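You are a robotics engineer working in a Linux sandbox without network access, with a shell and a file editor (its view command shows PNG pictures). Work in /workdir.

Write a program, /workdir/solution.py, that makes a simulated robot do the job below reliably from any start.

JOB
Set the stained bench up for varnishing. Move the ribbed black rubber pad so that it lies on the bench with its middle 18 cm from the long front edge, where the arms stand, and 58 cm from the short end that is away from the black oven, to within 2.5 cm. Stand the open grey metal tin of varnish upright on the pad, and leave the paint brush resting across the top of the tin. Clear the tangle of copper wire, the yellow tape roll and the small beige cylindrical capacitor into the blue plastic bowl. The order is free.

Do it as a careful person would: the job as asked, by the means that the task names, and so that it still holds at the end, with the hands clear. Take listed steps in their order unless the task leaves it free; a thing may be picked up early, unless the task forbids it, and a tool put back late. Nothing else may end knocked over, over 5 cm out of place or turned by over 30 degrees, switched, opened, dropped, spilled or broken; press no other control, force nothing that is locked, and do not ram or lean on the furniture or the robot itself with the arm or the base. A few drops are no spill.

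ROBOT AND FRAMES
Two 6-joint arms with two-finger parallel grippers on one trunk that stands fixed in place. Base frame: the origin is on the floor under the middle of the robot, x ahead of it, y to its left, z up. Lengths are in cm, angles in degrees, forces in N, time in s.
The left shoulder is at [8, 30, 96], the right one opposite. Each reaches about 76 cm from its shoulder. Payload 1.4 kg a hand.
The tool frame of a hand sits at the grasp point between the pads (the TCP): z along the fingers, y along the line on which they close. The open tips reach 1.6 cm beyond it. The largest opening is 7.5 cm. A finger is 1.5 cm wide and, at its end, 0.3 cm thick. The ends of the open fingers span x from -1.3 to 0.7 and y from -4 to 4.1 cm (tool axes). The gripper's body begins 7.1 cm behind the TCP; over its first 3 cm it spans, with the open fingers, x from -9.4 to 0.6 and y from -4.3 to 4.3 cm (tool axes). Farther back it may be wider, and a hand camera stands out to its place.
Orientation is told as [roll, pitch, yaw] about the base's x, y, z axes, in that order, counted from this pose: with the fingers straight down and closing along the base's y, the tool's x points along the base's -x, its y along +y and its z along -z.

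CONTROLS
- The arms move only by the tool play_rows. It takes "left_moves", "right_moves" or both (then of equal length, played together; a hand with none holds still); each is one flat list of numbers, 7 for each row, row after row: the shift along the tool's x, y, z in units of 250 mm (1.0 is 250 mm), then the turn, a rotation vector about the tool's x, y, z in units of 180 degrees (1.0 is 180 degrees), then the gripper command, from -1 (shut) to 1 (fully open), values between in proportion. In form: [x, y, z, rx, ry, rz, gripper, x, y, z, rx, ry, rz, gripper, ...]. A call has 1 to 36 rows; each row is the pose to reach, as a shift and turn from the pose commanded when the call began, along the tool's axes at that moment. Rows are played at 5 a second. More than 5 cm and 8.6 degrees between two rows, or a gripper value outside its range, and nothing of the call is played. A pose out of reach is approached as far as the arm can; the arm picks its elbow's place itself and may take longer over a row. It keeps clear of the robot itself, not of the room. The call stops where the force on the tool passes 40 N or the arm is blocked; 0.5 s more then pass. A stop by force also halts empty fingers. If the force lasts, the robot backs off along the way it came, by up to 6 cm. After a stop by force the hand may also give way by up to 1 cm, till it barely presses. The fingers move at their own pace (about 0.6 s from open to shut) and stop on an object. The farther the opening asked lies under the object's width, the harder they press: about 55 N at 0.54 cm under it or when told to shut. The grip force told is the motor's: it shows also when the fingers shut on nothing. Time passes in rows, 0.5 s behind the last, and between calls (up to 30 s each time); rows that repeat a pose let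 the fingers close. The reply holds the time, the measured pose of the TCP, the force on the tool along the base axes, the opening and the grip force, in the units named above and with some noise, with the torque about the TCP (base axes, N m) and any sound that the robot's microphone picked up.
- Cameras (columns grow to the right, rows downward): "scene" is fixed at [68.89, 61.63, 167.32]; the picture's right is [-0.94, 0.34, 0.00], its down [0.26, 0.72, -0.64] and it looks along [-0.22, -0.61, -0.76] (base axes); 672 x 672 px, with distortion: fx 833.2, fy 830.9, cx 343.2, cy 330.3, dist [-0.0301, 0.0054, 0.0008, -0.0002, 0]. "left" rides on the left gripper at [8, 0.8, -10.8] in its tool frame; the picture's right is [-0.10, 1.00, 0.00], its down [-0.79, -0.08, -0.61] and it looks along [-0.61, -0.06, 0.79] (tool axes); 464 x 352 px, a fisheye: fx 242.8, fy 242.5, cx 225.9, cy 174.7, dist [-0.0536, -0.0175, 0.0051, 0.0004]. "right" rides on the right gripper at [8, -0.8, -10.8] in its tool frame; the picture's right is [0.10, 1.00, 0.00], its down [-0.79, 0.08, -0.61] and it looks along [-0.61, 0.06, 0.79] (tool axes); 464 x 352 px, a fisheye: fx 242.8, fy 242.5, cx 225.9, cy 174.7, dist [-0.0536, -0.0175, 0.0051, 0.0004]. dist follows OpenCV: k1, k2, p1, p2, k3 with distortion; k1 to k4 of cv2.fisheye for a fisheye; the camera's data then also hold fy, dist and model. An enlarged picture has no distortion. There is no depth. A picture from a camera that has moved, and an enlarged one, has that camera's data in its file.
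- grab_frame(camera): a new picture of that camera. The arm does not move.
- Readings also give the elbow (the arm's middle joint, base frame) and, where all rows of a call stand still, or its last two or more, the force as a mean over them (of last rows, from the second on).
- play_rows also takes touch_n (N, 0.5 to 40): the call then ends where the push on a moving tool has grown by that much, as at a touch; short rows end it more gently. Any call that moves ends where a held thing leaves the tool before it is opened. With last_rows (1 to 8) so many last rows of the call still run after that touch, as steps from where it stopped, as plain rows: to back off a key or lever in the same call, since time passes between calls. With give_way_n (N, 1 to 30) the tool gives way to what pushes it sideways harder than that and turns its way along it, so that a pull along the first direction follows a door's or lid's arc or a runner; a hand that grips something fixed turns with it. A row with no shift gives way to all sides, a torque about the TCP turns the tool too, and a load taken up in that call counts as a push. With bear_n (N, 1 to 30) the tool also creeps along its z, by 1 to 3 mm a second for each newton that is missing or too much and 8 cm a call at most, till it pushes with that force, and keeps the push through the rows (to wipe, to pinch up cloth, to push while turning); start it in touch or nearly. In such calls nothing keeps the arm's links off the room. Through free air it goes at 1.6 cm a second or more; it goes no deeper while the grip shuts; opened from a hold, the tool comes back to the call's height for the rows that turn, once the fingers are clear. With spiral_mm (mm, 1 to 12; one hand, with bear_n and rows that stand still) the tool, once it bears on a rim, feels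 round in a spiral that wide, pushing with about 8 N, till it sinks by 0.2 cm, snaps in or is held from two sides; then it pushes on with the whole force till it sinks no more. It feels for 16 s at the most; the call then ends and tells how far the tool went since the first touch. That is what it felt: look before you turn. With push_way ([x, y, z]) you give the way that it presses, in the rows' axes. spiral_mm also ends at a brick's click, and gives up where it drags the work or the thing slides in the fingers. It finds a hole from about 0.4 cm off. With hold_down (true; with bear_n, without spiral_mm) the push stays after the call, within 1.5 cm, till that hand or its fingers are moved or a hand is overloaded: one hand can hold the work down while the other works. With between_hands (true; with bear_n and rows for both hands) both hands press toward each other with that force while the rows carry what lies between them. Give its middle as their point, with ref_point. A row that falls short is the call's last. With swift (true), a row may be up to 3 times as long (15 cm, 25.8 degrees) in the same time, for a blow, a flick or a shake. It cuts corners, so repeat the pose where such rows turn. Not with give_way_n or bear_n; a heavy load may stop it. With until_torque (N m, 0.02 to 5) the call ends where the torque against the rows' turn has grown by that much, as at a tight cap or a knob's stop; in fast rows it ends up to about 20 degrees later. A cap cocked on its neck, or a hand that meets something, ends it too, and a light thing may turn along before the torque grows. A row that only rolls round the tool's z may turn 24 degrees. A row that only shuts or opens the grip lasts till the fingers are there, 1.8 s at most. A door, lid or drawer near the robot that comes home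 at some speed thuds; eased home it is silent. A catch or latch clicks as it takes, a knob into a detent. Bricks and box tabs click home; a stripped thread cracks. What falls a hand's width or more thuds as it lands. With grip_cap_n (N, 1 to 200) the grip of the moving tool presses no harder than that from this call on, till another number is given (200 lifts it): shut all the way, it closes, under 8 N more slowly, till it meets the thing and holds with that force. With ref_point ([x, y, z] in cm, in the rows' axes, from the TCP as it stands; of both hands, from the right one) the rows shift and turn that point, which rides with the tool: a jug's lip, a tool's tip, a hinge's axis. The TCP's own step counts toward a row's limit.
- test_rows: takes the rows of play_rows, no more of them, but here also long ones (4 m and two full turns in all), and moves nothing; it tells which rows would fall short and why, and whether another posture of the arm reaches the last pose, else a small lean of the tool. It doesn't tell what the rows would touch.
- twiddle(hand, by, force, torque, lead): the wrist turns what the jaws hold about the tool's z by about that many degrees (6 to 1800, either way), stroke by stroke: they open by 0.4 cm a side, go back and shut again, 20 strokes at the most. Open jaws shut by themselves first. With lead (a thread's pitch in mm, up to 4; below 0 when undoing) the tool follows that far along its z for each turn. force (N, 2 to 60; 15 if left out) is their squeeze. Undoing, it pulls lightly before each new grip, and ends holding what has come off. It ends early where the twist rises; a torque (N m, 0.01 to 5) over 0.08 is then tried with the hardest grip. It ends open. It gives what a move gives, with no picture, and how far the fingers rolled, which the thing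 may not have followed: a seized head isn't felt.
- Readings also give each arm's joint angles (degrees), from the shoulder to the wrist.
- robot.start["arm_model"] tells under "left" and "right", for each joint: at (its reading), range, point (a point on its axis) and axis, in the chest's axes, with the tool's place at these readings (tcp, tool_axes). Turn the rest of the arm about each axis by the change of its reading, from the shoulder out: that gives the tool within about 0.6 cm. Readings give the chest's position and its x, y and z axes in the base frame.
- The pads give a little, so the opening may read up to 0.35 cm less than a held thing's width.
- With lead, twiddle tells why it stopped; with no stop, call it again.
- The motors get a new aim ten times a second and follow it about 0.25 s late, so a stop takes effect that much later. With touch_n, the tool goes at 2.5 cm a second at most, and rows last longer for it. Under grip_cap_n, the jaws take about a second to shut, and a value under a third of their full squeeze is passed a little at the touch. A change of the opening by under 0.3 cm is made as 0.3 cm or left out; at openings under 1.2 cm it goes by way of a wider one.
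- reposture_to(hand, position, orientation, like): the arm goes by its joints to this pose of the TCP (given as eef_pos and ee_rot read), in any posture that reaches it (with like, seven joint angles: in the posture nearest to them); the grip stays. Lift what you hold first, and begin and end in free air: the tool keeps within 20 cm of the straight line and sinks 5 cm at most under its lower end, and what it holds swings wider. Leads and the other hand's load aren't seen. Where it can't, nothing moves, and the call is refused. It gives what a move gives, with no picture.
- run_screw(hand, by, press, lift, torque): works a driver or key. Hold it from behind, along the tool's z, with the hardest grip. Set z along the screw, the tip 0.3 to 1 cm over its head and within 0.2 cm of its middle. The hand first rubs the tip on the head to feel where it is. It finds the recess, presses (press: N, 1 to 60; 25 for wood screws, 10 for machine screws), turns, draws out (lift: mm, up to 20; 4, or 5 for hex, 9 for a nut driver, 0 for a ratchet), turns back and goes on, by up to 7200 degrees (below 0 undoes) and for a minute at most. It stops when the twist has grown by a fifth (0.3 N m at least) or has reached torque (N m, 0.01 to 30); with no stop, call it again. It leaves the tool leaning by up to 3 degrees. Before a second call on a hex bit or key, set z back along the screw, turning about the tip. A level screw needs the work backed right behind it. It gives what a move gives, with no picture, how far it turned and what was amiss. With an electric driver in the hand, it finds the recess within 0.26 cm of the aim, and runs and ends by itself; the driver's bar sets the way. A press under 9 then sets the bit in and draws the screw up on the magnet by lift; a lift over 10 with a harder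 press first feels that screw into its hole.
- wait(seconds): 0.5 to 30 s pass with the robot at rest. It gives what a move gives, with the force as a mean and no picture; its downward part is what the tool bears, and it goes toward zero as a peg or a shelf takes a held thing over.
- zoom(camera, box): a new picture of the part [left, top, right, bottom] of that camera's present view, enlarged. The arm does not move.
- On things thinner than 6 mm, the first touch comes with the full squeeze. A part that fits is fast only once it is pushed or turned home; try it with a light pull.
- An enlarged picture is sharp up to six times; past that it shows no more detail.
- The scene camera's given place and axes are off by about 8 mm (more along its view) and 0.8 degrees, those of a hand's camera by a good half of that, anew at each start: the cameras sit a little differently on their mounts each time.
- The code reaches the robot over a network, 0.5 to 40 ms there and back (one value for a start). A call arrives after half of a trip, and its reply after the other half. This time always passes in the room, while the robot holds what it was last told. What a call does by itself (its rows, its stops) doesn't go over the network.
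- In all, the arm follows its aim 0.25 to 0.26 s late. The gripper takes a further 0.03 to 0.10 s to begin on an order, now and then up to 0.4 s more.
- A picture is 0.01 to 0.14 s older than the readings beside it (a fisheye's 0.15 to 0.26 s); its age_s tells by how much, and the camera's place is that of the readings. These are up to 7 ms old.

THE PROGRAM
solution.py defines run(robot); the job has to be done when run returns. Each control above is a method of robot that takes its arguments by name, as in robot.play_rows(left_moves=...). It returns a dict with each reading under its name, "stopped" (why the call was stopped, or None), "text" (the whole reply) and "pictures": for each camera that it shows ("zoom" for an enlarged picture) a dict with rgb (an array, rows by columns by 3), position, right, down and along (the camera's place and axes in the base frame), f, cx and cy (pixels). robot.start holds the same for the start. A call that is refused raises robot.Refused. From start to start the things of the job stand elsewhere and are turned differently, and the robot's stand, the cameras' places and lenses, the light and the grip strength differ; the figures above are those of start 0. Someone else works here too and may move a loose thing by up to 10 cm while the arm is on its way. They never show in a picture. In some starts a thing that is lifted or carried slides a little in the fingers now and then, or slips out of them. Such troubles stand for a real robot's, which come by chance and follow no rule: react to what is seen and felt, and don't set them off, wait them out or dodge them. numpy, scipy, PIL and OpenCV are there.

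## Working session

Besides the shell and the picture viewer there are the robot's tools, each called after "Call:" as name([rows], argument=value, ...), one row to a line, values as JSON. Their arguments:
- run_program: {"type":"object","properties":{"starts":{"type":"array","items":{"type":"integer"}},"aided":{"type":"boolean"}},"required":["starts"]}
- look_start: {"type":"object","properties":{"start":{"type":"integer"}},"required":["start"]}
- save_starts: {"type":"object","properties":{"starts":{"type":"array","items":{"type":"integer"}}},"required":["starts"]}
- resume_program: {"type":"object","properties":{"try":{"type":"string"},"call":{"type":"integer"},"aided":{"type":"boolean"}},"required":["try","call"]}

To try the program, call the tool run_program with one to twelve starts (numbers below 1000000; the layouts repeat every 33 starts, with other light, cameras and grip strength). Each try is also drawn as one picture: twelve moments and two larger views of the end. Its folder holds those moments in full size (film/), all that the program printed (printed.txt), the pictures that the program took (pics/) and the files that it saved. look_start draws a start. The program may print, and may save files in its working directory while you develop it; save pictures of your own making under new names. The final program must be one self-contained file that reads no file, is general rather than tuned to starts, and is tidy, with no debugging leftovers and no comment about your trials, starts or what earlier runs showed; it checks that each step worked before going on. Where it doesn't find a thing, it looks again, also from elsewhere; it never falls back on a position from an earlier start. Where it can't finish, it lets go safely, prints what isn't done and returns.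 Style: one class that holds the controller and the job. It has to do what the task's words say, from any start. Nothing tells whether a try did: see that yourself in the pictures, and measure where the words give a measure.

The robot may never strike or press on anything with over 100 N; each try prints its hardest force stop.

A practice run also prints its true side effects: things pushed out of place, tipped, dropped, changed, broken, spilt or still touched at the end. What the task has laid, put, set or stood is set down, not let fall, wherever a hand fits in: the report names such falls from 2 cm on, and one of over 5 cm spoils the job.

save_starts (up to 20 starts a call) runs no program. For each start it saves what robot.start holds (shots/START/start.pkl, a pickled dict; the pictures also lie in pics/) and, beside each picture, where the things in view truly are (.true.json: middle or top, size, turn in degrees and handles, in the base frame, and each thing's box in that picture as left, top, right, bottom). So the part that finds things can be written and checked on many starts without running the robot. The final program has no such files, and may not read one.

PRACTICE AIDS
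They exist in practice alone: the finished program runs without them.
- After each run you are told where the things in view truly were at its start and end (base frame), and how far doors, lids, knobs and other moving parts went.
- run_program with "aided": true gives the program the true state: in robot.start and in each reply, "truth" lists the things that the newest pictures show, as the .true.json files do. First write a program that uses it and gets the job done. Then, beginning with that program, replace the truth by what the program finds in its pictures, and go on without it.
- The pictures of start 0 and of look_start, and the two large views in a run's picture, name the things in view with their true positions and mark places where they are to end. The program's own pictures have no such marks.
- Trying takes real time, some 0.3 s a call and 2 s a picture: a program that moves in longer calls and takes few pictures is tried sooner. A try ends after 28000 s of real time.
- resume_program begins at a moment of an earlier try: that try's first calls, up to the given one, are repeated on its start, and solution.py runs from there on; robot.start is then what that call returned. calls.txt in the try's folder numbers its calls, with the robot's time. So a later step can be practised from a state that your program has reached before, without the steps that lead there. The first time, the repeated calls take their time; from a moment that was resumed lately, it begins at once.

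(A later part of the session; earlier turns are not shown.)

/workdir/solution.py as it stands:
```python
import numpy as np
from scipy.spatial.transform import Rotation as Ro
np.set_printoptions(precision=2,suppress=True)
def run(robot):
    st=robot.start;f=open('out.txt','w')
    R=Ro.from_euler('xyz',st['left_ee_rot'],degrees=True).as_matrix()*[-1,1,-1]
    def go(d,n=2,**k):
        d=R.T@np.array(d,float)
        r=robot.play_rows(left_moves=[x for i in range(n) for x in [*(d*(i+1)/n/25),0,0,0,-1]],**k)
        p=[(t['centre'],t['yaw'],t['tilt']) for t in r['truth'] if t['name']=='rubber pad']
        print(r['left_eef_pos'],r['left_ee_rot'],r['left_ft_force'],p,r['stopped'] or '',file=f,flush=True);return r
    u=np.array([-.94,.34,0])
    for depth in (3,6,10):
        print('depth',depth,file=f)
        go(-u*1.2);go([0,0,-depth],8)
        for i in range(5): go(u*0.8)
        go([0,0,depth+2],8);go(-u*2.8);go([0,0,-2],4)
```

```bash
cd /workdir && ls && ls dev runs src && wc -l src/*.py && cat build.sh
```

```text
build.sh
dev
pics
runs
shots
solution.py
src
start0
summ.py
dev:
__pycache__
a.png
b.png
core.py
dbg.py
ed.py
kin.py
lg.py
m0.png
m1.png
m2.png
m3.png
m4.png
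m5.png
mean_left.png
mean_right.png
mont.py
rec.py
rep.py
sim.py
sol.py
t1.py
t10.py
t11.py
t12.py
t13.py
t14.py
t15.py
t16.py
t17.py
t18.py
t19.py
t2.py
t3.py
t4.py
t5.py
t6.py
t7.py
t8.py
t9.py
tab.py
tr.py
vis.py
x_drag.py

runs:
003_start0
004_start1
005_start3
006_start0
007_start0
007_start23
007_start8
008_start0
009_start0
010_start0
011_start2
012_start2

src:
a_head.py
b_job.py
c_work.py
  634 src/a_head.py
  521 src/b_job.py
  506 src/c_work.py
 1661 total
#!/bin/bash
# usage: build.sh [dev tail]
cd /workdir
cat src/a_head.py src/b_job.py src/c_work.py > dev/sol.py
cp dev/sol.py solution.py
if [ -n "$1" ]; then cat dev/$1.py >> solution.py; fi
```

```bash
cd /workdir && cat src/a_head.py
```

```text
"""Sets the stained bench up for varnishing.

The scene camera's picture of the bench top serves as a map. Every hand picture is matched to that map, which tells
where the hand truly is. Things are found by fitting their outlines to the pictures. Grips, places and routes are
chosen from many candidates by reach and clearance. Lengths are in cm, angles in radians, poses are 4 x 4 matrices.
"""
import contextlib
import functools
import itertools

import cv2
import numpy as np
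from scipy.optimize import least_squares
from scipy.spatial.transform import Rotation

TOP = 90.0  # height of the bench top
GOAL_DEPTH, GOAL_ALONG = 18.0, 58.0
BENCH_DEPTH = 65.0
OVEN_DEPTH, OVEN_HEIGHT = 10.0, 55.0  # the space kept clear for the oven begins this far behind the front edge
SCRAP = ("tape", "wad", "capacitor")
SUPPORT = {"tape": "bowl", "wad": "bowl", "capacitor": "bowl", "pad": "bench", "tin": "pad", "brush": "tin"}
LATER = {"pad": 10, "capacitor": 7}  # the cost of doing a thing before the flat scrap
BLOCKED = 1000  # added to the cost of a pose in which the hand comes too near to something
PLAIN = 0.15  # how far above a sure score a fit needs no second thought
PATIENCE, STEP_LIMIT = 6, 60  # how many setbacks a thing may have, and how many steps the whole job
HOVER, NEAR = 7.0, 3.5  # how far back from a grip the hand stops to look
SLIDE = {"tin": 0.9, "pad": 1.8, "brush": 1.5}  # the least slide in the fingers that a hand's picture shows reliably
DRAW_PRESS = 2.0  # how far below the pad's top the soft arm is sent to press on it
PACE = {"tin": 1.2, "pad": 2.0, "brush": 2.0}  # cm a row
SQUEEZE = {"wad": 14, "tape": 25, "capacitor": 25}  # N; the other things get the full grip
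SIDES = {"left": 1, "right": -1}
DEG = np.pi / 180


# ---------------------------------------------------------------------------------------------------------- geometry

def shift(x, y=None, z=None):
    """Translations, from vectors or from their three components."""
    p = np.asarray(x, float) if y is None else np.stack(np.broadcast_arrays(x, y, z), -1)
    T = np.broadcast_to(np.eye(4), p.shape[:-1] + (4, 4)).copy()
    T[..., :3, 3] = p
    return T


def spin(axis, angle):
    """Rotations about the x (0), y (1) or z (2) axis."""
    T = shift(np.zeros(np.shape(angle) + (3,)))
    i, j = (axis + 1) % 3, (axis + 2) % 3
    T[..., i, i] = T[..., j, j] = np.cos(angle)
    T[..., j, i], T[..., i, j] = np.sin(angle), -np.sin(angle)
    return T


def nudge(T, step):
    """T shifted by step[:3] and turned about its own origin by the rotation vector step[3:], in outer axes."""
    step = np.asarray(step, float)
    turn = Rotation.from_rotvec(step[..., 3:].reshape(-1, 3)).as_matrix().reshape(step.shape[:-1] + (3, 3))
    out = shift(T[..., :3, 3] + step[..., :3])
    out[..., :3, :3] = turn @ T[..., :3, :3]
    return out


def between(A, B):
    """The step that nudges A to B."""
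    turn = B[..., :3, :3] @ np.swapaxes(A[..., :3, :3], -1, -2)
    vector = Rotation.from_matrix(turn.reshape(-1, 3, 3)).as_rotvec().reshape(turn.shape[:-1])
    return np.concatenate([B[..., :3, 3] - A[..., :3, 3], vector], -1)


def apply(T, points):
    return points @ np.swapaxes(T[..., :3, :3], -1, -2) + T[..., None, :3, 3]


def norm(v):
    return np.sqrt(np.einsum("...i,...i", v, v))


def unit(v):
    return v / (norm(v)[..., None] + 1e-9)


def grid(*axes):
    """All combinations of the given values, one per row."""
    return np.stack(np.meshgrid(*axes, indexing="ij"), -1).reshape(-1, len(axes)).astype(float)


def around(point, radius):
    """Points on the bench top and a hand's width above it, round a point."""
    return np.r_[point[:2], TOP] + grid([-radius, 0, radius], [-radius, 0, radius], [0, 9])


def along(corners, spacing):
    """Evenly spread points on a polyline, and its direction at each."""
    corners = np.asarray(corners, float)
    steps = np.diff(corners, axis=0)
    length = np.r_[0, np.cumsum(norm(steps))]
    count = max(1, round(length[-1] / spacing))
    at = (np.arange(count) + 0.5) * length[-1] / count
    i = np.searchsorted(length, at) - 1
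    return corners[i] + unit(steps)[i] * (at - length[i])[:, None], unit(steps)[i]


def box_distance(points, middle, half):
    out = np.abs(points - np.float32(middle)) - np.float32(half)
    return norm(np.maximum(out, 0)) + np.minimum(out.max(-1), 0)


def heading(T):
    return np.arctan2(T[1, 0], T[0, 0])


def tilt(T):
    return np.arccos(np.clip(T[..., 2, 2], -1, 1))


inverse = np.linalg.inv
UP = np.array([0.0, 0.0, 1.0])
CUBE = grid(*[[-1, 0, 1]] * 3)


# ----------------------------------------------------------------------------------------------------------- the arms

UPPER_ARM, FOREARM, WRIST, ELBOW_ZERO = 26.4, 25.23, 7.36, 13.76 * DEG
WRIST_TO_TCP = np.array([4.44, 0, 16.67])
JOINT_LOW = np.array([-145, -88, 2, -88, -88, -118]) * DEG
JOINT_HIGH = np.array([145, 118, 175, 88, 88, 118]) * DEG
FOLDED = np.array([-30, 105, 75]) * DEG  # shoulder, elbow and wrist with the hand high and drawn in
OPEN = 7.5
TRIM_LIMIT = np.repeat([2.5, 6 * DEG], 3)
LINK_RADIUS = 4.0
LINK_POINTS = np.array([(0, 1, 0, 0), (0, 0.75, 0.25, 0), (0, 0.5, 0.5, 0), (0, 0.25, 0.75, 0), (0, 0, 1, 0), (0, 0, 0, 1)])


def arm_base(side):
    return np.array([6.0, 30.0 * SIDES[side], 96.0])


def forward(side, q):
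    """The tool's pose at the joint angles q, and the places of shoulder, elbow and both wrist joints."""
    swing, shoulder, elbow, pitch, yaw, roll = np.moveaxis(q, -1, 0)
    lean = np.stack([0 * swing, shoulder, shoulder + elbow - ELBOW_ZERO, shoulder + elbow + pitch], -1)
    links = np.array([0, UPPER_ARM, FOREARM, WRIST])
    out, up = 2 + np.cumsum(links * np.sin(lean), -1), np.cumsum(links * np.cos(lean), -1)
    places = arm_base(side) + np.stack([out * np.cos(swing)[..., None], out * np.sin(swing)[..., None], up], -1)
    turn = spin(2, swing) @ spin(1, lean[..., 3]) @ spin(0, yaw) @ spin(2, roll)
    return shift(places[..., 3, :]) @ turn @ shift(WRIST_TO_TCP), places


def solve(side, T):
    """The joint angles for a tool pose, and roughly how many cm the arm has to spare there."""
    wrist = T[..., :3, 3] - T[..., :3, :3] @ WRIST_TO_TCP - arm_base(side)
    swing = np.arctan2(wrist[..., 1], wrist[..., 0])
    M = spin(2, -swing) @ T
    lean = (np.arctan2(M[..., 0, 2], M[..., 2, 2]) + np.pi / 4) % (2 * np.pi) - np.pi / 4
    out, up = norm(wrist[..., :2]) - 2 - WRIST * np.sin(lean), wrist[..., 2] - WRIST * np.cos(lean)
    bend = np.arccos(np.clip((out ** 2 + up ** 2 - UPPER_ARM ** 2 - FOREARM ** 2) / (2 * UPPER_ARM * FOREARM), -1, 1))
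    shoulder = np.arctan2(out, up) - np.arctan2(FOREARM * np.sin(bend), UPPER_ARM + FOREARM * np.cos(bend))
    q = np.stack([swing, shoulder, bend + ELBOW_ZERO, lean - shoulder - bend - ELBOW_ZERO,
                  -np.arcsin(np.clip(M[..., 1, 2], -1, 1)), np.arctan2(M[..., 1, 0], M[..., 1, 1])], -1)
    joint_room = np.minimum(q - JOINT_LOW, JOINT_HIGH - q).min(-1) / DEG * 0.3
    return q, np.minimum(joint_room, UPPER_ARM + FOREARM - np.hypot(out, up))


def pointing(turn, lean, roll=0.0):
    """Fingers down, leaning away from the camera about their closing line, which slopes by roll."""
    return spin(2, turn) @ spin(0, roll) @ spin(1, np.pi - np.asarray(lean))


def backed(poses, distance, steep=1):
    """Tool poses drawn back by that distance, between along the fingers and (the more, the steeper) straight up."""
    return shift(distance * unit(steep * UP - poses[..., :3, 2])) @ poses


def hand_parts(opening):
    """Points on both fingers, on the gripper's body and on the camera with its stalk, in tool axes."""
    tip = [(0.6, 0, 1.6), (-0.5, 0, 1.6), (0.6, 0.3, 1.6), (-0.5, 0.3, 1.6)]
    edges = [[(0.6, 0, 1.6), (0.7, 0, -6.5)],
             [(0.6, 0.3, 1.6), (0.7, 0.7, -0.6), (0.7, 2.4, -5.2), (0.7, 2.4, -7)],
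             [(-0.5, 0, 1.6), (-2.3, 0, -0.6), (-5.6, 0, -3.8), (-9.4, 0, -5.2)],
             [(-0.5, 0.3, 1.6), (-2.3, 0.7, -0.6), (-4, 2.4, -5.2), (-9.4, 1.6, -5.4)]]
    finger = np.vstack([tip] + [along(edge, 1.2)[0] for edge in edges]) + [0, opening / 2, 0]
    plate = along([(0.7, 4.5, -7), (0.7, -4.5, -7), (-9.7, -4.5, -7), (-9.7, 4.5, -7), (0.7, 4.5, -7)], 1.4)[0]
    body = np.vstack([plate, grid([-9.7, 0.7], [-4.5, 4.5], [-7, -8.5]), grid([-8, -1.4], [-2.4, 2.4], [-12, -17])])
    stalk = along([(-1, 0, -12.2), (8, 0, -11.8)], 1.5)[0]
    housing = along([(6.8, 0, -11.7), (9.2, 0, -9.9), (11, 0, -12.1), (8.6, 0, -13.9), (6.8, 0, -11.7)], 1.0)[0]
    camera = np.vstack([stalk + [0.4, 0, 0.4]] + [housing + [0, y, 0] for y in (-2.7, 0, 2.7)])
    return finger, finger * [1, -1, 1], body, camera


# --------------------------------------------------------------------------------------------------------- the things

# Colours as ranges of (log brightness, log red/green, log green/blue), relative to the bench's wood.
PAINTS = {
    "wood": ((-0.27, -0.03, -0.04), (0.4, 0.035, 0.03)),
    "blue": ((-2.2, -1.2, -1.0), (-0.4, -0.12, -0.27)),
    "yellow": ((-1.2, -0.08, 0.3), (0.2, 0.05, 1.5)),
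    "black": ((-3.0, -0.12, -0.22), (-0.75, 0.01, 0.0)),
    "bristle": ((-3.0, -0.08, -0.18), (-0.6, 0.08, 0.02)),
    "steel": ((-1.0, -0.12, -0.25), (0.6, 0.02, -0.06)),
    "handle": ((-0.7, 0.03, 0.0), (0.15, 0.15, 0.16)),
    "finger": ((-3.0, -0.25, -0.40), (-0.3, 0.0, 0.0)),
    "tin": ((-1.7, -0.07, -0.15), (0.2, 0.06, 0.10)),
    "beige": ((-1.2, -0.06, -0.03), (0.15, 0.0, 0.1)),
    "shaded beige": ((-1.6, -0.12, -0.12), (0.15, 0.0, 0.1)),
    "copper": ((-1.6, 0.12, 0.0), (0.1, 0.8, 0.5)),
}
PAINT_INDEX = {name: i for i, name in enumerate(PAINTS)}
PAINT_LOW, PAINT_HIGH = np.float32(list(PAINTS.values())).transpose(1, 0, 2)
PAINT_SLACK = np.float32([0.25, 0.05, 0.07])
OUTLINE, CREASE, FACE = 0, 1, 2


def marks(points, tangents, normals, other_normals, paint, kind=OUTLINE):
    """Samples of a model: on an edge between two faces with the given normals, or (FACE) inside its outline."""
    columns = np.broadcast_arrays(points, tangents, normals, other_normals)
    return np.hstack([*columns, np.tile([PAINT_INDEX[paint], kind], (len(points), 1))])


def lathe(profile, facets, paint):
    """Marks of a round body whose side runs through the (radius, height) pairs, from the bottom up."""
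    profile = np.array([(0, profile[0][1])] + profile + [(0, profile[-1][1])], float)
    normals = unit(np.diff(profile, axis=0))[:, ::-1] * [1, -1]
    angles, half = np.arange(facets) * 2 * np.pi / facets, np.pi / facets

    def ring(pair, extra=0.0):
        return np.c_[pair[0] * np.cos(angles + extra), pair[0] * np.sin(angles + extra), np.full(facets, pair[1])]

    last = len(profile) - 2
    rows = [marks(ring(profile[i]), ring((1, 0), np.pi / 2), ring(normals[i - 1]), ring(normals[i]), paint,
                  CREASE if i == last else OUTLINE) for i in range(1, last + 1)]
    for i in range(1, last):
        for point, way in zip(*along(profile[i:i + 2], 2 * half * profile[:, 0].max())):
            rows.append(marks(ring(point), ring(way), ring(normals[i], -half), ring(normals[i], half), paint))
    return np.vstack(rows)


def slab(outline, low, high, paint, spacing=0.9):
    """Marks of a flat body along a part of its outline, which runs anticlockwise."""
    points, ways = along(np.c_[outline, np.zeros(len(outline))], spacing)
    out = np.cross(ways, UP)
    return np.vstack([marks(points + low * UP, ways, -UP, out, paint), marks(points + high * UP, ways, out, UP, paint)])


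def faces(points, paint):
    return marks(points, UP, UP, UP, paint, FACE)


def oval(length, width):
    return np.c_[np.cos(np.linspace(0, 2 * np.pi, 25)), np.sin(np.linspace(0, 2 * np.pi, 25))] * [length, width] / 2


def both_sides(half):
    """An outline from its first half, by mirroring that in the x axis."""
    return half + [(x, -y) for x, y in reversed(half)]


def finger_marks():
    edge = [(-1.9, 3.75, -0.4), (-1.3, 3.75, 0.45), (-0.4, 3.75, 1.55), (0.55, 3.75, 1.58), (0.6, 3.95, 1.6),
            (0.6, 4.07, 1.4), (0.6, 4.43, -0.6), (0.6, 4.95, -2.0)]
    points, ways = along(edge, 0.15)
    out = unit(points - [0.3, 3.9, 0.2])
    return np.vstack([marks(points * m, ways * m, out * m, np.array([1.0, 0, 0]), "finger", CREASE)
                      for m in ([1, 1, 1], [1, -1, 1])])


def lying(rows, radius, length):
    """The marks of a round body, laid on its side along x."""
    T = shift(-length / 2, 0, radius) @ spin(1, np.pi / 2)
    turned = (rows[:, 3:12].reshape(-1, 3) @ T[:3, :3].T).reshape(-1, 9)
    return np.hstack([apply(T, rows[:, :3]), turned, rows[:, 12:]])


BOWL_SIDE = [(4.1, 0.0), (5.7, 1.5), (6.45, 3.8), (7.4, 7.95)]
BOWL_INSIDE = [(0, 0.4), (3.8, 0.4), (5.3, 1.9), (6.2, 4.0), (7.15, 8.0)]
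PAD_HEIGHT, TIN_HEIGHT, TIN_WALL, BRUSH_BALANCE = 1.4, 7.5, 4.35, 2.2
HANDLE = [(2.2, 2.45), (0, 2.0), (-2, 1.15), (-3, 1.0), (-6, 1.4), (-8, 1.55), (-9.5, 1.4), (-10.5, 0.95), (-11, 0.2)]
PAD_OUTLINE = [(-5.85, 0), (-5.85, -2.2), (-5.6, -2.65), (-5.15, -2.85), (5.15, -2.85), (5.6, -2.65), (5.85, -2.2),
               (5.85, 0)]
TAPE_MARKS = lathe([(1.98, 0), (1.98, 1.75)], 20, "yellow")
CAPACITOR_MARKS = np.vstack([lathe([(1.4, 0), (1.4, 4.95)], 16, "beige"), faces(grid([0], [0], range(1, 5)), "beige")])

# Each shape stands on its own z = 0. Its marks are fitted to pictures; a fit counts from the score "sure" on. "turns"
# is the angle after which it looks the same. Its boxes, drums and shell are what the hand keeps clear of.
SHAPES = {
    "bowl": dict(marks=lathe(BOWL_SIDE, 36, "blue"), turns=0, step=1.2, sure=0.5, shell=np.add(BOWL_INSIDE, [0.1, -0.12])),
    "tin": dict(marks=lathe([(4.47, 0), (4.35, TIN_HEIGHT)], 32, "tin"), turns=0, step=0.7, sure=0.5,
                shell=[(TIN_WALL, 0), (TIN_WALL, TIN_HEIGHT - 0.15)], drums=[(TIN_WALL, 4.0)]),
    "pad": dict(marks=np.vstack([slab(both_sides(PAD_OUTLINE), 0.4, 0.9, "black"), faces(grid([-4, -2, 0, 2, 4], [-1.5, 1.5], [1]), "black")]),
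                turns=180, step=1.0, sure=0.55, boxes=[((0, 0, 0.7), (6, 3, 0.7))]),
    "brush": dict(marks=np.vstack([slab(both_sides(HANDLE), 0.55, 1.1, "handle", 1.3),
                                   slab([(2.2, -2.5), (5.8, -2.5)], 0.4, 1.3, "steel"),
                                   slab([(5.8, 2.5), (2.2, 2.5)], 0.4, 1.3, "steel"),
                                   slab([(5.8, -2.55), (11, -2.55), (11, 2.55), (5.8, 2.55)], 0.3, 1.3, "bristle"),
                                   marks(grid([5.8], range(-2, 3), [1.6]), (0, 1, 0), (-1, 0, 0), UP, "bristle", CREASE),
                                   marks(grid([2.2], range(-2, 3), [1.6]), (0, 1, 0), (-1, 0, 0), UP, "steel", CREASE),
                                   faces(grid([-8, -6, -4, -2, 0], [0], [1]), "handle")]),
                  turns=360, step=1.0, sure=0.48,
                  boxes=[((-6.3, 0, 0.85), (4.7, 1.55, 0.85)), ((4.7, 0, 0.85), (6.3, 2.55, 0.85))]),
    "tape": dict(marks=TAPE_MARKS, turns=0, step=0.5, sure=0.5, drums=[(2.0, 1.8)]),
    "tape on edge": dict(marks=lying(TAPE_MARKS, 2.0, 1.8), turns=180, step=0.5, sure=0.55,
< truncated lines 301-362 >
...      skews = np.unique(np.linspace(-most, most, 7 if shape == "wad" else 5))
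        turn, skew, lean, roll = (grid(ways, skews, np.arange(-20, 64, 3), slopes) * DEG).T
        opening = min(OPEN, width + 2.8)
        ahead = shift(-0.1, 0, -0.6 if shape == "wad" else -1.1)
        coming, holding = (with_tips_at(shift(x, 0, 0) @ pointing(angle, lean, roll) @ ahead, opening, tips)
                           for angle in (turn + skew, turn))
        cost = cost + 8 * np.abs(roll) + (30 if shape in ("wad", "pad") else 15) * skew ** 2
        found.append((coming, holding, opening + 0 * lean, width + 0 * lean, cost))
    return tuple(np.concatenate(column) for column in zip(*found))


def with_tips_at(T, opening, height):
    tips = grid([-0.5, 0.6], [-opening / 2, opening / 2], [1.6])
    return shift(0, 0, height - apply(T, tips)[..., 2].min(-1)) @ T


# ----------------------------------------------------------------------------------------------------------- pictures

def make_view(picture):
    """A picture with its lens and its camera's pose."""
    pose = shift(picture["position"])
    axes = np.array([picture["right"], picture["down"], picture["along"]], float).T
    pose[:3, :3] = Rotation.from_matrix(axes).as_matrix()
    return dict(colours=tones(np.asarray(picture["rgb"])), pose=pose, model=picture.get("model"),
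                dist=picture.get("dist"), f=np.array([picture["f"], picture.get("fy", picture["f"])]),
                c=np.array([picture["cx"], picture["cy"]]), cache={})


def lens_matrix(view):
    return np.array([[view["f"][0], 0, view["c"][0]], [0, view["f"][1], view["c"][1]], [0, 0, 1]])


def pieced_together(plain, parts, corner, zoom, size):
    """One enlarged view of a plain picture, from the given corner on, made sharp by enlarged parts of it."""
    view = dict(plain, model=None, dist=None, f=plain["f"] * zoom, c=(plain["c"] - corner) * zoom)
    maps = cv2.initUndistortRectifyMap(lens_matrix(plain), plain["dist"], None, lens_matrix(view), (size, size),
                                       cv2.CV_32FC1)
    colours = view["colours"] = cv2.remap(plain["colours"], *maps, cv2.INTER_LINEAR, borderMode=cv2.BORDER_REPLICATE)
    for part in parts:
        warp = (lens_matrix(view) @ inverse(lens_matrix(part)))[:2]
        inside = cv2.warpAffine(np.ones_like(part["colours"][..., 0]), warp, (size, size)) > 0.999
        piece = cv2.warpAffine(part["colours"], warp, (size, size))[inside]
        colours[inside] = piece - np.median((piece - colours[inside])[::11], axis=0)
    return view


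def lens(view, points):
    """The pixels of points that are given in the camera's axes."""
    k, flat = view["dist"], points[..., :2]
    if view["model"] == "fisheye":
        radius = norm(flat) + 1e-9
        angle = np.minimum(np.arctan2(radius, points[..., 2]), 1.35)
        flat = flat * (angle * np.polyval([*k[::-1], 1], angle ** 2) / radius)[..., None]
    else:
        flat = flat / np.maximum(points[..., 2:], 0.5)
        if view["model"] == "radial":
            square = np.minimum(norm(flat) ** 2, 1.5)[..., None]
            skew = np.array([k[3], k[2]])
            flat = flat * (np.polyval([k[4], k[1], k[0], 1], square) + 2 * (flat @ skew)[..., None]) + skew * square
    return flat * view["f"] + view["c"]


def project(view, points):
    return lens(view, (points - view["pose"][:3, 3]) @ view["pose"][:3, :3])


def rays(view, pixels):
    """The directions of pixels in the camera's axes."""
    undistort = cv2.fisheye.undistortPoints if view["model"] == "fisheye" else cv2.undistortPoints
    flat = undistort(np.reshape(pixels, (-1, 1, 2)).astype(float), lens_matrix(view), view["dist"])[:, 0]
    return unit(np.c_[flat, np.ones(len(flat))]).reshape(np.shape(pixels)[:-1] + (3,))


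def on_bench(pose, directions):
    """Where directions from a camera meet the plane of the bench top."""
    directions = directions @ pose[:3, :3].T
    return pose[:3, 3] + directions * ((TOP - pose[2, 3]) / np.minimum(directions[..., 2:], -1e-3))


def pixel_grid(height, width):
    return np.stack(np.meshgrid(np.arange(width), np.arange(height)), -1).astype(np.float32)


def sample(image, pixels, mode=cv2.INTER_LINEAR):
    """The image's values at any array of pixels; zero outside it."""
    flat = np.float32(pixels).reshape(-1, 2)
    count = len(flat)
    flat = np.concatenate([flat, np.zeros((2048 - count % 2048, 2), np.float32)]).reshape(-1, 2048, 2)
    values = cv2.remap(image, flat, None, mode).reshape((-1,) + image.shape[2:])
    return values[:count].reshape(pixels.shape[:-1] + image.shape[2:])


def blur(image, sigma):
    return cv2.GaussianBlur(image, (0, 0), sigma)


def band_pass(image, valid, fine, coarse):
    valid = valid.astype(np.float32)
    low, high = (blur(image * valid, s) / (blur(valid, s) + 1e-4) for s in (coarse, fine))
    return (high - low) * valid


def cover(view, points, distance, margin):
    """Notes that the view ends at that distance within margin cm of the hull of the points."""
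    local = apply(inverse(view["pose"]), points)
    local = local[local[:, 2] > 0.2 * norm(local)]
    if len(local):
        pixels = lens(view, local[:, None] + margin * unit(CUBE[1::3])).reshape(-1, 2)
        hull = cv2.convexHull(np.clip(pixels, -9999, 9999).astype(np.int32))
        inside = cv2.fillConvexPoly(np.zeros(view["free"].shape, np.uint8), hull, 1) > 0
        view["free"][inside] = np.minimum(view["free"][inside], distance)


def patch_matches(expected, image, valid, reach, half=11):
    """Distinct spots of the expected picture, and where within reach pixels the image shows each of them."""
    usable = cv2.erode(np.pad(valid[half:-half, half:-half], half).astype(np.uint8), np.ones((half + 4,) * 2))
    corners = cv2.goodFeaturesToTrack(expected, 220, 0.002, 10, mask=usable, blockSize=7)
    padded, window = np.pad(image, reach + half), 2 * (reach + half) + 1
    spots, found = [], []
    for x, y in [] if corners is None else corners[:, 0].astype(int):
        patch = expected[y - half:y + half + 1, x - half:x + half + 1]
        rating = cv2.matchTemplate(padded[y:y + window, x:x + window], patch, cv2.TM_CCOEFF_NORMED)
        _, best, _, (i, j) = cv2.minMaxLoc(rating)
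        if best > 0.6 and 0 < i < 2 * reach and 0 < j < 2 * reach:
            before, after = np.array([[rating[j, i - 1], rating[j - 1, i]], [rating[j, i + 1], rating[j + 1, i]]])
            spots.append((x, y))
            found.append((before - after) / (2 * (before + after - 2 * best) - 1e-9) + (x + i - reach, y + j - reach))
    return np.array(spots, int).reshape(-1, 2), np.array(found).reshape(-1, 2)


def pattern(view):
    """The grey picture in which stains and grain show best."""
    return np.log(np.exp(view["colours"] @ np.float32([1, -0.13, -0.07])) + 0.08)


def tones(rgb):
    """Log brightness, log red/green and log green/blue of each pixel."""
    red, green, blue = cv2.split(np.log(rgb.astype(np.float32) + 8))
    return cv2.merge([(red + green + blue) / 3, red - green, green - blue])


def likeness(colours, paint):
    """How well colours suit a paint (given by its index), from 0 to 1."""
    excess = np.maximum(np.maximum(PAINT_LOW[paint] - colours, colours - PAINT_HIGH[paint]), 0) / PAINT_SLACK
    return np.exp(-np.einsum("...i,...i", excess, excess))


def tangle(view):
    """How much each spot looks like a tangle of copper wire: reddish, with thin light and dark lines."""
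    if "tangle" not in view["cache"]:
        light, kernel = view["colours"][..., 0], cv2.getStructuringElement(cv2.MORPH_ELLIPSE, (7, 7))
        bright, dark = (blur(cv2.morphologyEx(light, op, kernel), 3) for op in (cv2.MORPH_TOPHAT, cv2.MORPH_BLACKHAT))
        ridges = np.sqrt(np.maximum(bright * dark, 0))
        reddish = blur(likeness(view["colours"], PAINT_INDEX["copper"]), 2.5)
        view["cache"]["tangle"] = np.clip((ridges - 0.05) / 0.15, 0, 1.3) * np.clip(1.6 * reddish, 0, 1)
    return view["cache"]["tangle"]


def evidence(shape, poses, view, spread, stride=1):
    """For each pose of a shape: the share of its marks that a view confirms, and the share that it can see."""
    rows = SHAPES[shape]["marks"][::stride]
    points, tangents, normals, others = rows[:, :12].reshape(-1, 4, 3).transpose(1, 0, 2)
    paint, kind = rows[:, 12].astype(int), rows[:, 13]
    local = np.float32(inverse(view["pose"]) @ poses)
    eye = -np.einsum("nji,nj->ni", local[:, :3, :3], local[:, :3, 3])
    front, other = (eye @ n.T > np.sum(n * points, 1) for n in (normals, others))
    active = (front != other) | (front & (kind == CREASE)) | (kind == FACE)
    i, j = np.nonzero(active)
    sight = points[j] - eye[i]
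    distance = norm(sight)
    across = unit(np.cross(tangents[j], sight))
    across *= (np.sign(np.sum(across * normals[j], 1)) * (kind[j] != FACE)
               * np.maximum(spread, 1.2 * distance / np.float32(view["f"][0])))[:, None]
    sight, across = (np.einsum("nij,nj->ni", local[i, :3, :3], v) for v in (sight, across))
    inner, outer = lens(view, sight - across), lens(view, sight + across)
    seen = np.minimum(*(sample(view["free"], p, cv2.INTER_NEAREST) for p in (inner, outer))) > distance
    if shape == "wad":
        value = sample(tangle(view), inner) - sample(tangle(view), outer)
    else:
        inside, outside = sample(view["colours"], inner), sample(view["colours"], outer)
        contrast = norm((inside - outside) * np.float32([1, 2, 2]))
        value = likeness(inside, paint[j]) * np.where(kind[j] == FACE, 0.7, contrast / (contrast + 0.12))
    count = active.sum(1) + 1e-6
    return np.bincount(i, value * seen, len(poses)) / count, np.bincount(i, seen, len(poses)) / count


def score(shape, poses, views, spread, stride=1, needed=0.6):
    """How well the views bear out each pose of a shape. Sharp views count most, and a pose loses where less than the
    needed share of it is in view."""
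    if len(poses) > 4000:
        parts = np.array_split(poses, len(poses) // 2000)
        return np.concatenate([score(shape, part, views, spread, stride, needed) for part in parts])
    spread = max(spread, 0.45) if shape == "wad" else spread
    confirmed = seen = best = 0
    for view in views:
        sharpness = view["f"][0] / norm(poses[:, :3, 3] - view["pose"][:3, 3])
        weight = np.minimum(1, sharpness / (20 if shape == "wad" else 12)) ** 2
        share, visible = evidence(shape, poses, view, spread, stride)
        confirmed, seen = confirmed + weight * share, seen + weight * visible
        best = np.maximum(best, weight * (visible > 0))
    return confirmed / np.maximum(seen, needed * best + 0.05)


def refine(shape, pose, views, scatter, rng, pull=0.0, pivot=None, needed=0.6):
    """The best pose near the given one, and its score. scatter tells how far each of the six freedoms may go; the
    shape turns about its origin, or about the pivot."""
    pivot = shift(pose[:3, 3] if pivot is None else pivot)
    rest = inverse(pivot) @ pose
    scatter = np.array(scatter, float)
    mean, cover = np.zeros(6), np.eye(6)
    reach = min(scatter[:3].max(), 1.5 * SHAPES[shape]["step"])
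    for spread in np.maximum(reach * 0.75 ** np.arange(12), 0.1):
        draws = np.vstack([mean, rng.multivariate_normal(mean, cover, 160)])
        rating = score(shape, nudge(pivot, draws * scatter) @ rest, views, spread, 1, needed)
        best = draws[np.argsort(pull * np.sum(draws ** 2, 1) - rating)[:20]]
        cover = 0.7 * (best - mean).T @ (best - mean) / len(best) + 0.15 * cover + 1e-5 * np.eye(6)
        mean = best.mean(0)
    pose = nudge(pivot, mean * scatter) @ rest
    return pose, score(shape, pose[None], views, 0.14, 1, needed)[0]


def scrap_in_bowl(view, bowl):
    """The names of the scrap whose colours a view shows through the mouth of a bowl at that pose."""
    mouth = grid(*[np.arange(-6.5, 6.6, 0.1)] * 2, [BOWL_INSIDE[-1][1]])
    pixels = project(view, apply(bowl, mouth))
    colours = sample(view["colours"], pixels)
    inside = (norm(mouth[:, :2]) < 6.5) & (sample(view["free"], pixels, cv2.INTER_NEAREST) > 0)
    names = []
    for name, paint, area in (("tape", "yellow", 0.8), ("wad", "copper", 0.3), ("capacitor", "shaded beige", 0.8)):
        spots = np.uint8(inside & (likeness(colours, PAINT_INDEX[paint]) > 0.6)).reshape(131, 131)
        if cv2.morphologyEx(spots, cv2.MORPH_OPEN, np.ones((3, 3) if name == "wad" else (6, 6))).sum() > 100 * area:
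            names.append(name)
    return names


def top_outline(view, cell=0.25):
    """A view in the plane of the bench top: its wooden points, its black points, and the border of the wood with the
    outward normal and whether that points away from the camera, so that no side face can show there."""
    plan = np.stack(np.meshgrid(np.arange(-20, 120, cell), np.arange(-90, 140, cell), [TOP]), -1)[:, :, 0]
    pixels = project(view, plan)
    colours = blur(sample(view["colours"], pixels), 0.8)
    seen = sample(view["free"], pixels, cv2.INTER_NEAREST) > 0
    seen &= view["pose"][2, 3] - TOP > 0.35 * norm(plan - view["pose"][:3, 3])
    wood = cv2.morphologyEx(np.uint8(seen & (likeness(colours, PAINT_INDEX["wood"]) > 0.5)), cv2.MORPH_OPEN,
                            np.ones((3, 3)))
    contours = sorted(cv2.findContours(wood, cv2.RETR_EXTERNAL, cv2.CHAIN_APPROX_NONE)[0], key=cv2.contourArea)
    contours = [c for c in contours[-3 if "side" in view else -1:] if cv2.contourArea(c) * cell ** 2 > 100]
    wood = cv2.drawContours(0 * wood, contours, -1, 1, cv2.FILLED)
    normals = -unit(np.stack(np.gradient(blur(np.float32(wood), 3))[::-1], -1))
    border = (wood > cv2.erode(wood, np.ones((3, 3)))) & (cv2.erode(np.uint8(seen), np.ones((7, 7))) > 0)
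    points, normals = plan[border, :2] + cell / 2 * normals[border], normals[border]
    dark = seen & (likeness(colours, PAINT_INDEX["black"]) > 0.5)
    behind = np.sum((points - view["pose"][:2, 3]) * normals, 1) > 2
    return plan[wood > 0, :2], plan[dark, :2], points, normals, behind


def straight_edge(points, normals, way, slack):
    """The longest straight line through edge points whose outward normal is within slack of the direction way."""
    best = np.zeros(len(points), bool)
    for angle in way + np.arange(-slack, slack + 1e-6, 0.5 * DEG):
        normal = np.array([np.cos(angle), np.sin(angle)])
        suits, offsets = normals @ normal > 0.9, points @ normal
        if suits.sum() > best.sum():
            counts, bounds = np.histogram(offsets[suits], np.arange(-200, 200, 0.3))
            near = suits & (np.abs(offsets - bounds[np.argmax(np.convolve(counts, [1, 1, 1], "same"))] - 0.15) < 0.45)
            best = near if near.sum() > best.sum() else best
    return points[best]


def line_normal(points):
    """The normal of the line through the points, on the side of the base's x axis."""
    normal = np.linalg.svd(points - points.mean(0), full_matrices=False)[2][1]
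    return normal * np.sign(normal[0])
```

```bash
cd /workdir && sed -n 298,366p src/a_head.py
```

```text
                  boxes=[((-6.3, 0, 0.85), (4.7, 1.55, 0.85)), ((4.7, 0, 0.85), (6.3, 2.55, 0.85))]),
    "tape": dict(marks=TAPE_MARKS, turns=0, step=0.5, sure=0.5, drums=[(2.0, 1.8)]),
    "tape on edge": dict(marks=lying(TAPE_MARKS, 2.0, 1.8), turns=180, step=0.5, sure=0.55,
                         boxes=[((0, 0, 2), (0.9, 2, 2))]),
    "capacitor": dict(marks=CAPACITOR_MARKS, turns=0, step=0.4, sure=0.45, drums=[(1.4, 5.5)]),
    "capacitor lying": dict(marks=lying(CAPACITOR_MARKS, 1.4, 4.95), turns=180, step=0.5, sure=0.5,
                            boxes=[((0, 0, 1.4), (2.9, 1.4, 1.4))]),
    "wad": dict(marks=slab(oval(2.8, 1.9), 0.3, 0.8, "copper", 0.35), turns=180, step=0.5, sure=0.35,
                boxes=[((0, 0, 0.55), (1.6, 1.1, 0.55))]),
    "fingers": dict(marks=finger_marks(), turns=0, step=0.3, sure=0.4),
}
for entry in SHAPES.values():
    entry["marks"] = np.float32(np.random.default_rng(0).permutation(entry["marks"]))
    entry["size"] = norm(entry["marks"][:, :2]).max()
# The shapes that each thing can take, in the order in which the things are looked for.
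THINGS = {"bowl": ["bowl"], "tape": ["tape", "tape on edge"], "tin": ["tin"], "pad": ["pad"], "brush": ["brush"],
          "wad": ["wad"], "capacitor": ["capacitor", "capacitor lying"]}


@functools.cache
def skin(shape):
    """Points spread over a shape's surface."""
    points = SHAPES[shape]["marks"][:, :3]
    return points[np.unique(np.round(points / (0.2 * SHAPES[shape]["size"] + 0.5)), axis=0, return_index=True)[1]]


def distance_to(shape, T, points):
    """The signed distance of points from a shape at the pose T."""
    shape = SHAPES[shape]
    local = (points - np.float32(T[:3, 3])) @ np.float32(T[:3, :3])
    section = np.stack([norm(local[..., :2]), local[..., 2]], -1)
    found = [box_distance(local, middle, half) for middle, half in shape.get("boxes", [])]
    found += [box_distance(section, (0, high / 2), (radius, high / 2)) for radius, high in shape.get("drums", [])]
    for a, b in itertools.pairwise(np.float32(shape.get("shell", []))):
        part = np.clip((section - a) @ (b - a) / ((b - a) @ (b - a)), 0, 1)
        found.append(norm(section - a - part[..., None] * (b - a)) - 0.15)
    return np.min(found, axis=0)


@functools.cache
def grips(shape):
    """Ways to take a shape. For each: the tool's pose in the shape's axes as the fingers come down, and once the shape
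    has turned square to them; the opening to come with; the width held; and a cost."""
    turns = np.arange(0, 360, 10)
    if shape == "tin":
        turn, lean, wall = grid(turns * DEG, np.arange(0, 75, 3) * DEG, [-1, 1]).T
        deep = np.interp(lean, [30 * DEG, 70 * DEG], [2.2, 1.5])
        middle = shift(0.3 * deep * np.tan(lean), wall * TIN_WALL, 0)
        T = with_tips_at(spin(2, turn) @ middle @ pointing(0, lean) @ shift(-0.1, 0, -1.1), 0.3, TIN_HEIGHT - deep)
        return T, T, 3.6 + 0 * lean, 0.3 + 0 * lean, 0 * lean
    both = np.array([0, 180])
    # Each spot: place along x, turns of the hand, greatest skew, slopes of the closing line, width, tips' height, cost.
    spots = {
        "pad": [(x, both, 12, [0], 6.0, 0.25, 0.04 * x * x) for x in (-4.6, -3, -1.5, 0, 1.5, 3, 4.6)],
        "brush": [(x, both, 22, [-10, 0, 10], width, 0.45, cost)
                  for x, width, cost in ((3.2, 5.0, 0), (4.8, 5.0, 0.6), (7.5, 5.0, 3), (-3, 2.0, 4), (-8, 3.1, 8))],
        "tape": [(0, turns, 0, [-8, 0, 8], 4.0, 0.25, 0)],
        "tape on edge": [(0, both + 90, 20, [-10, 0, 10], 1.8, 1.5, 0)],
        "capacitor": [(0, turns, 0, [-10, 0, 10], 2.8, tips, cost) for tips, cost in ((2.4, 0), (3.6, 1.5))],
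        "capacitor lying": [(0, both, 24, [-20, -10, 0, 10, 20], 2.8, 0.4, 0)],
        "wad": [(0, both, 36, [-6, 0, 6], 2.3, -0.05, 0)],
    }[shape]
    found = []
    for x, ways, most, slopes, width, tips, cost in spots:
        skews = np.unique(np.linspace(-most, most, 7 if shape == "wad" else 5))
        turn, skew, lean, roll = (grid(ways, skews, np.arange(-20, 64, 3), slopes) * DEG).T
        opening = min(OPEN, width + 2.8)
        ahead = shift(-0.1, 0, -0.6 if shape == "wad" else -1.1)
        coming, holding = (with_tips_at(shift(x, 0, 0) @ pointing(angle, lean, roll) @ ahead, opening, tips)
```

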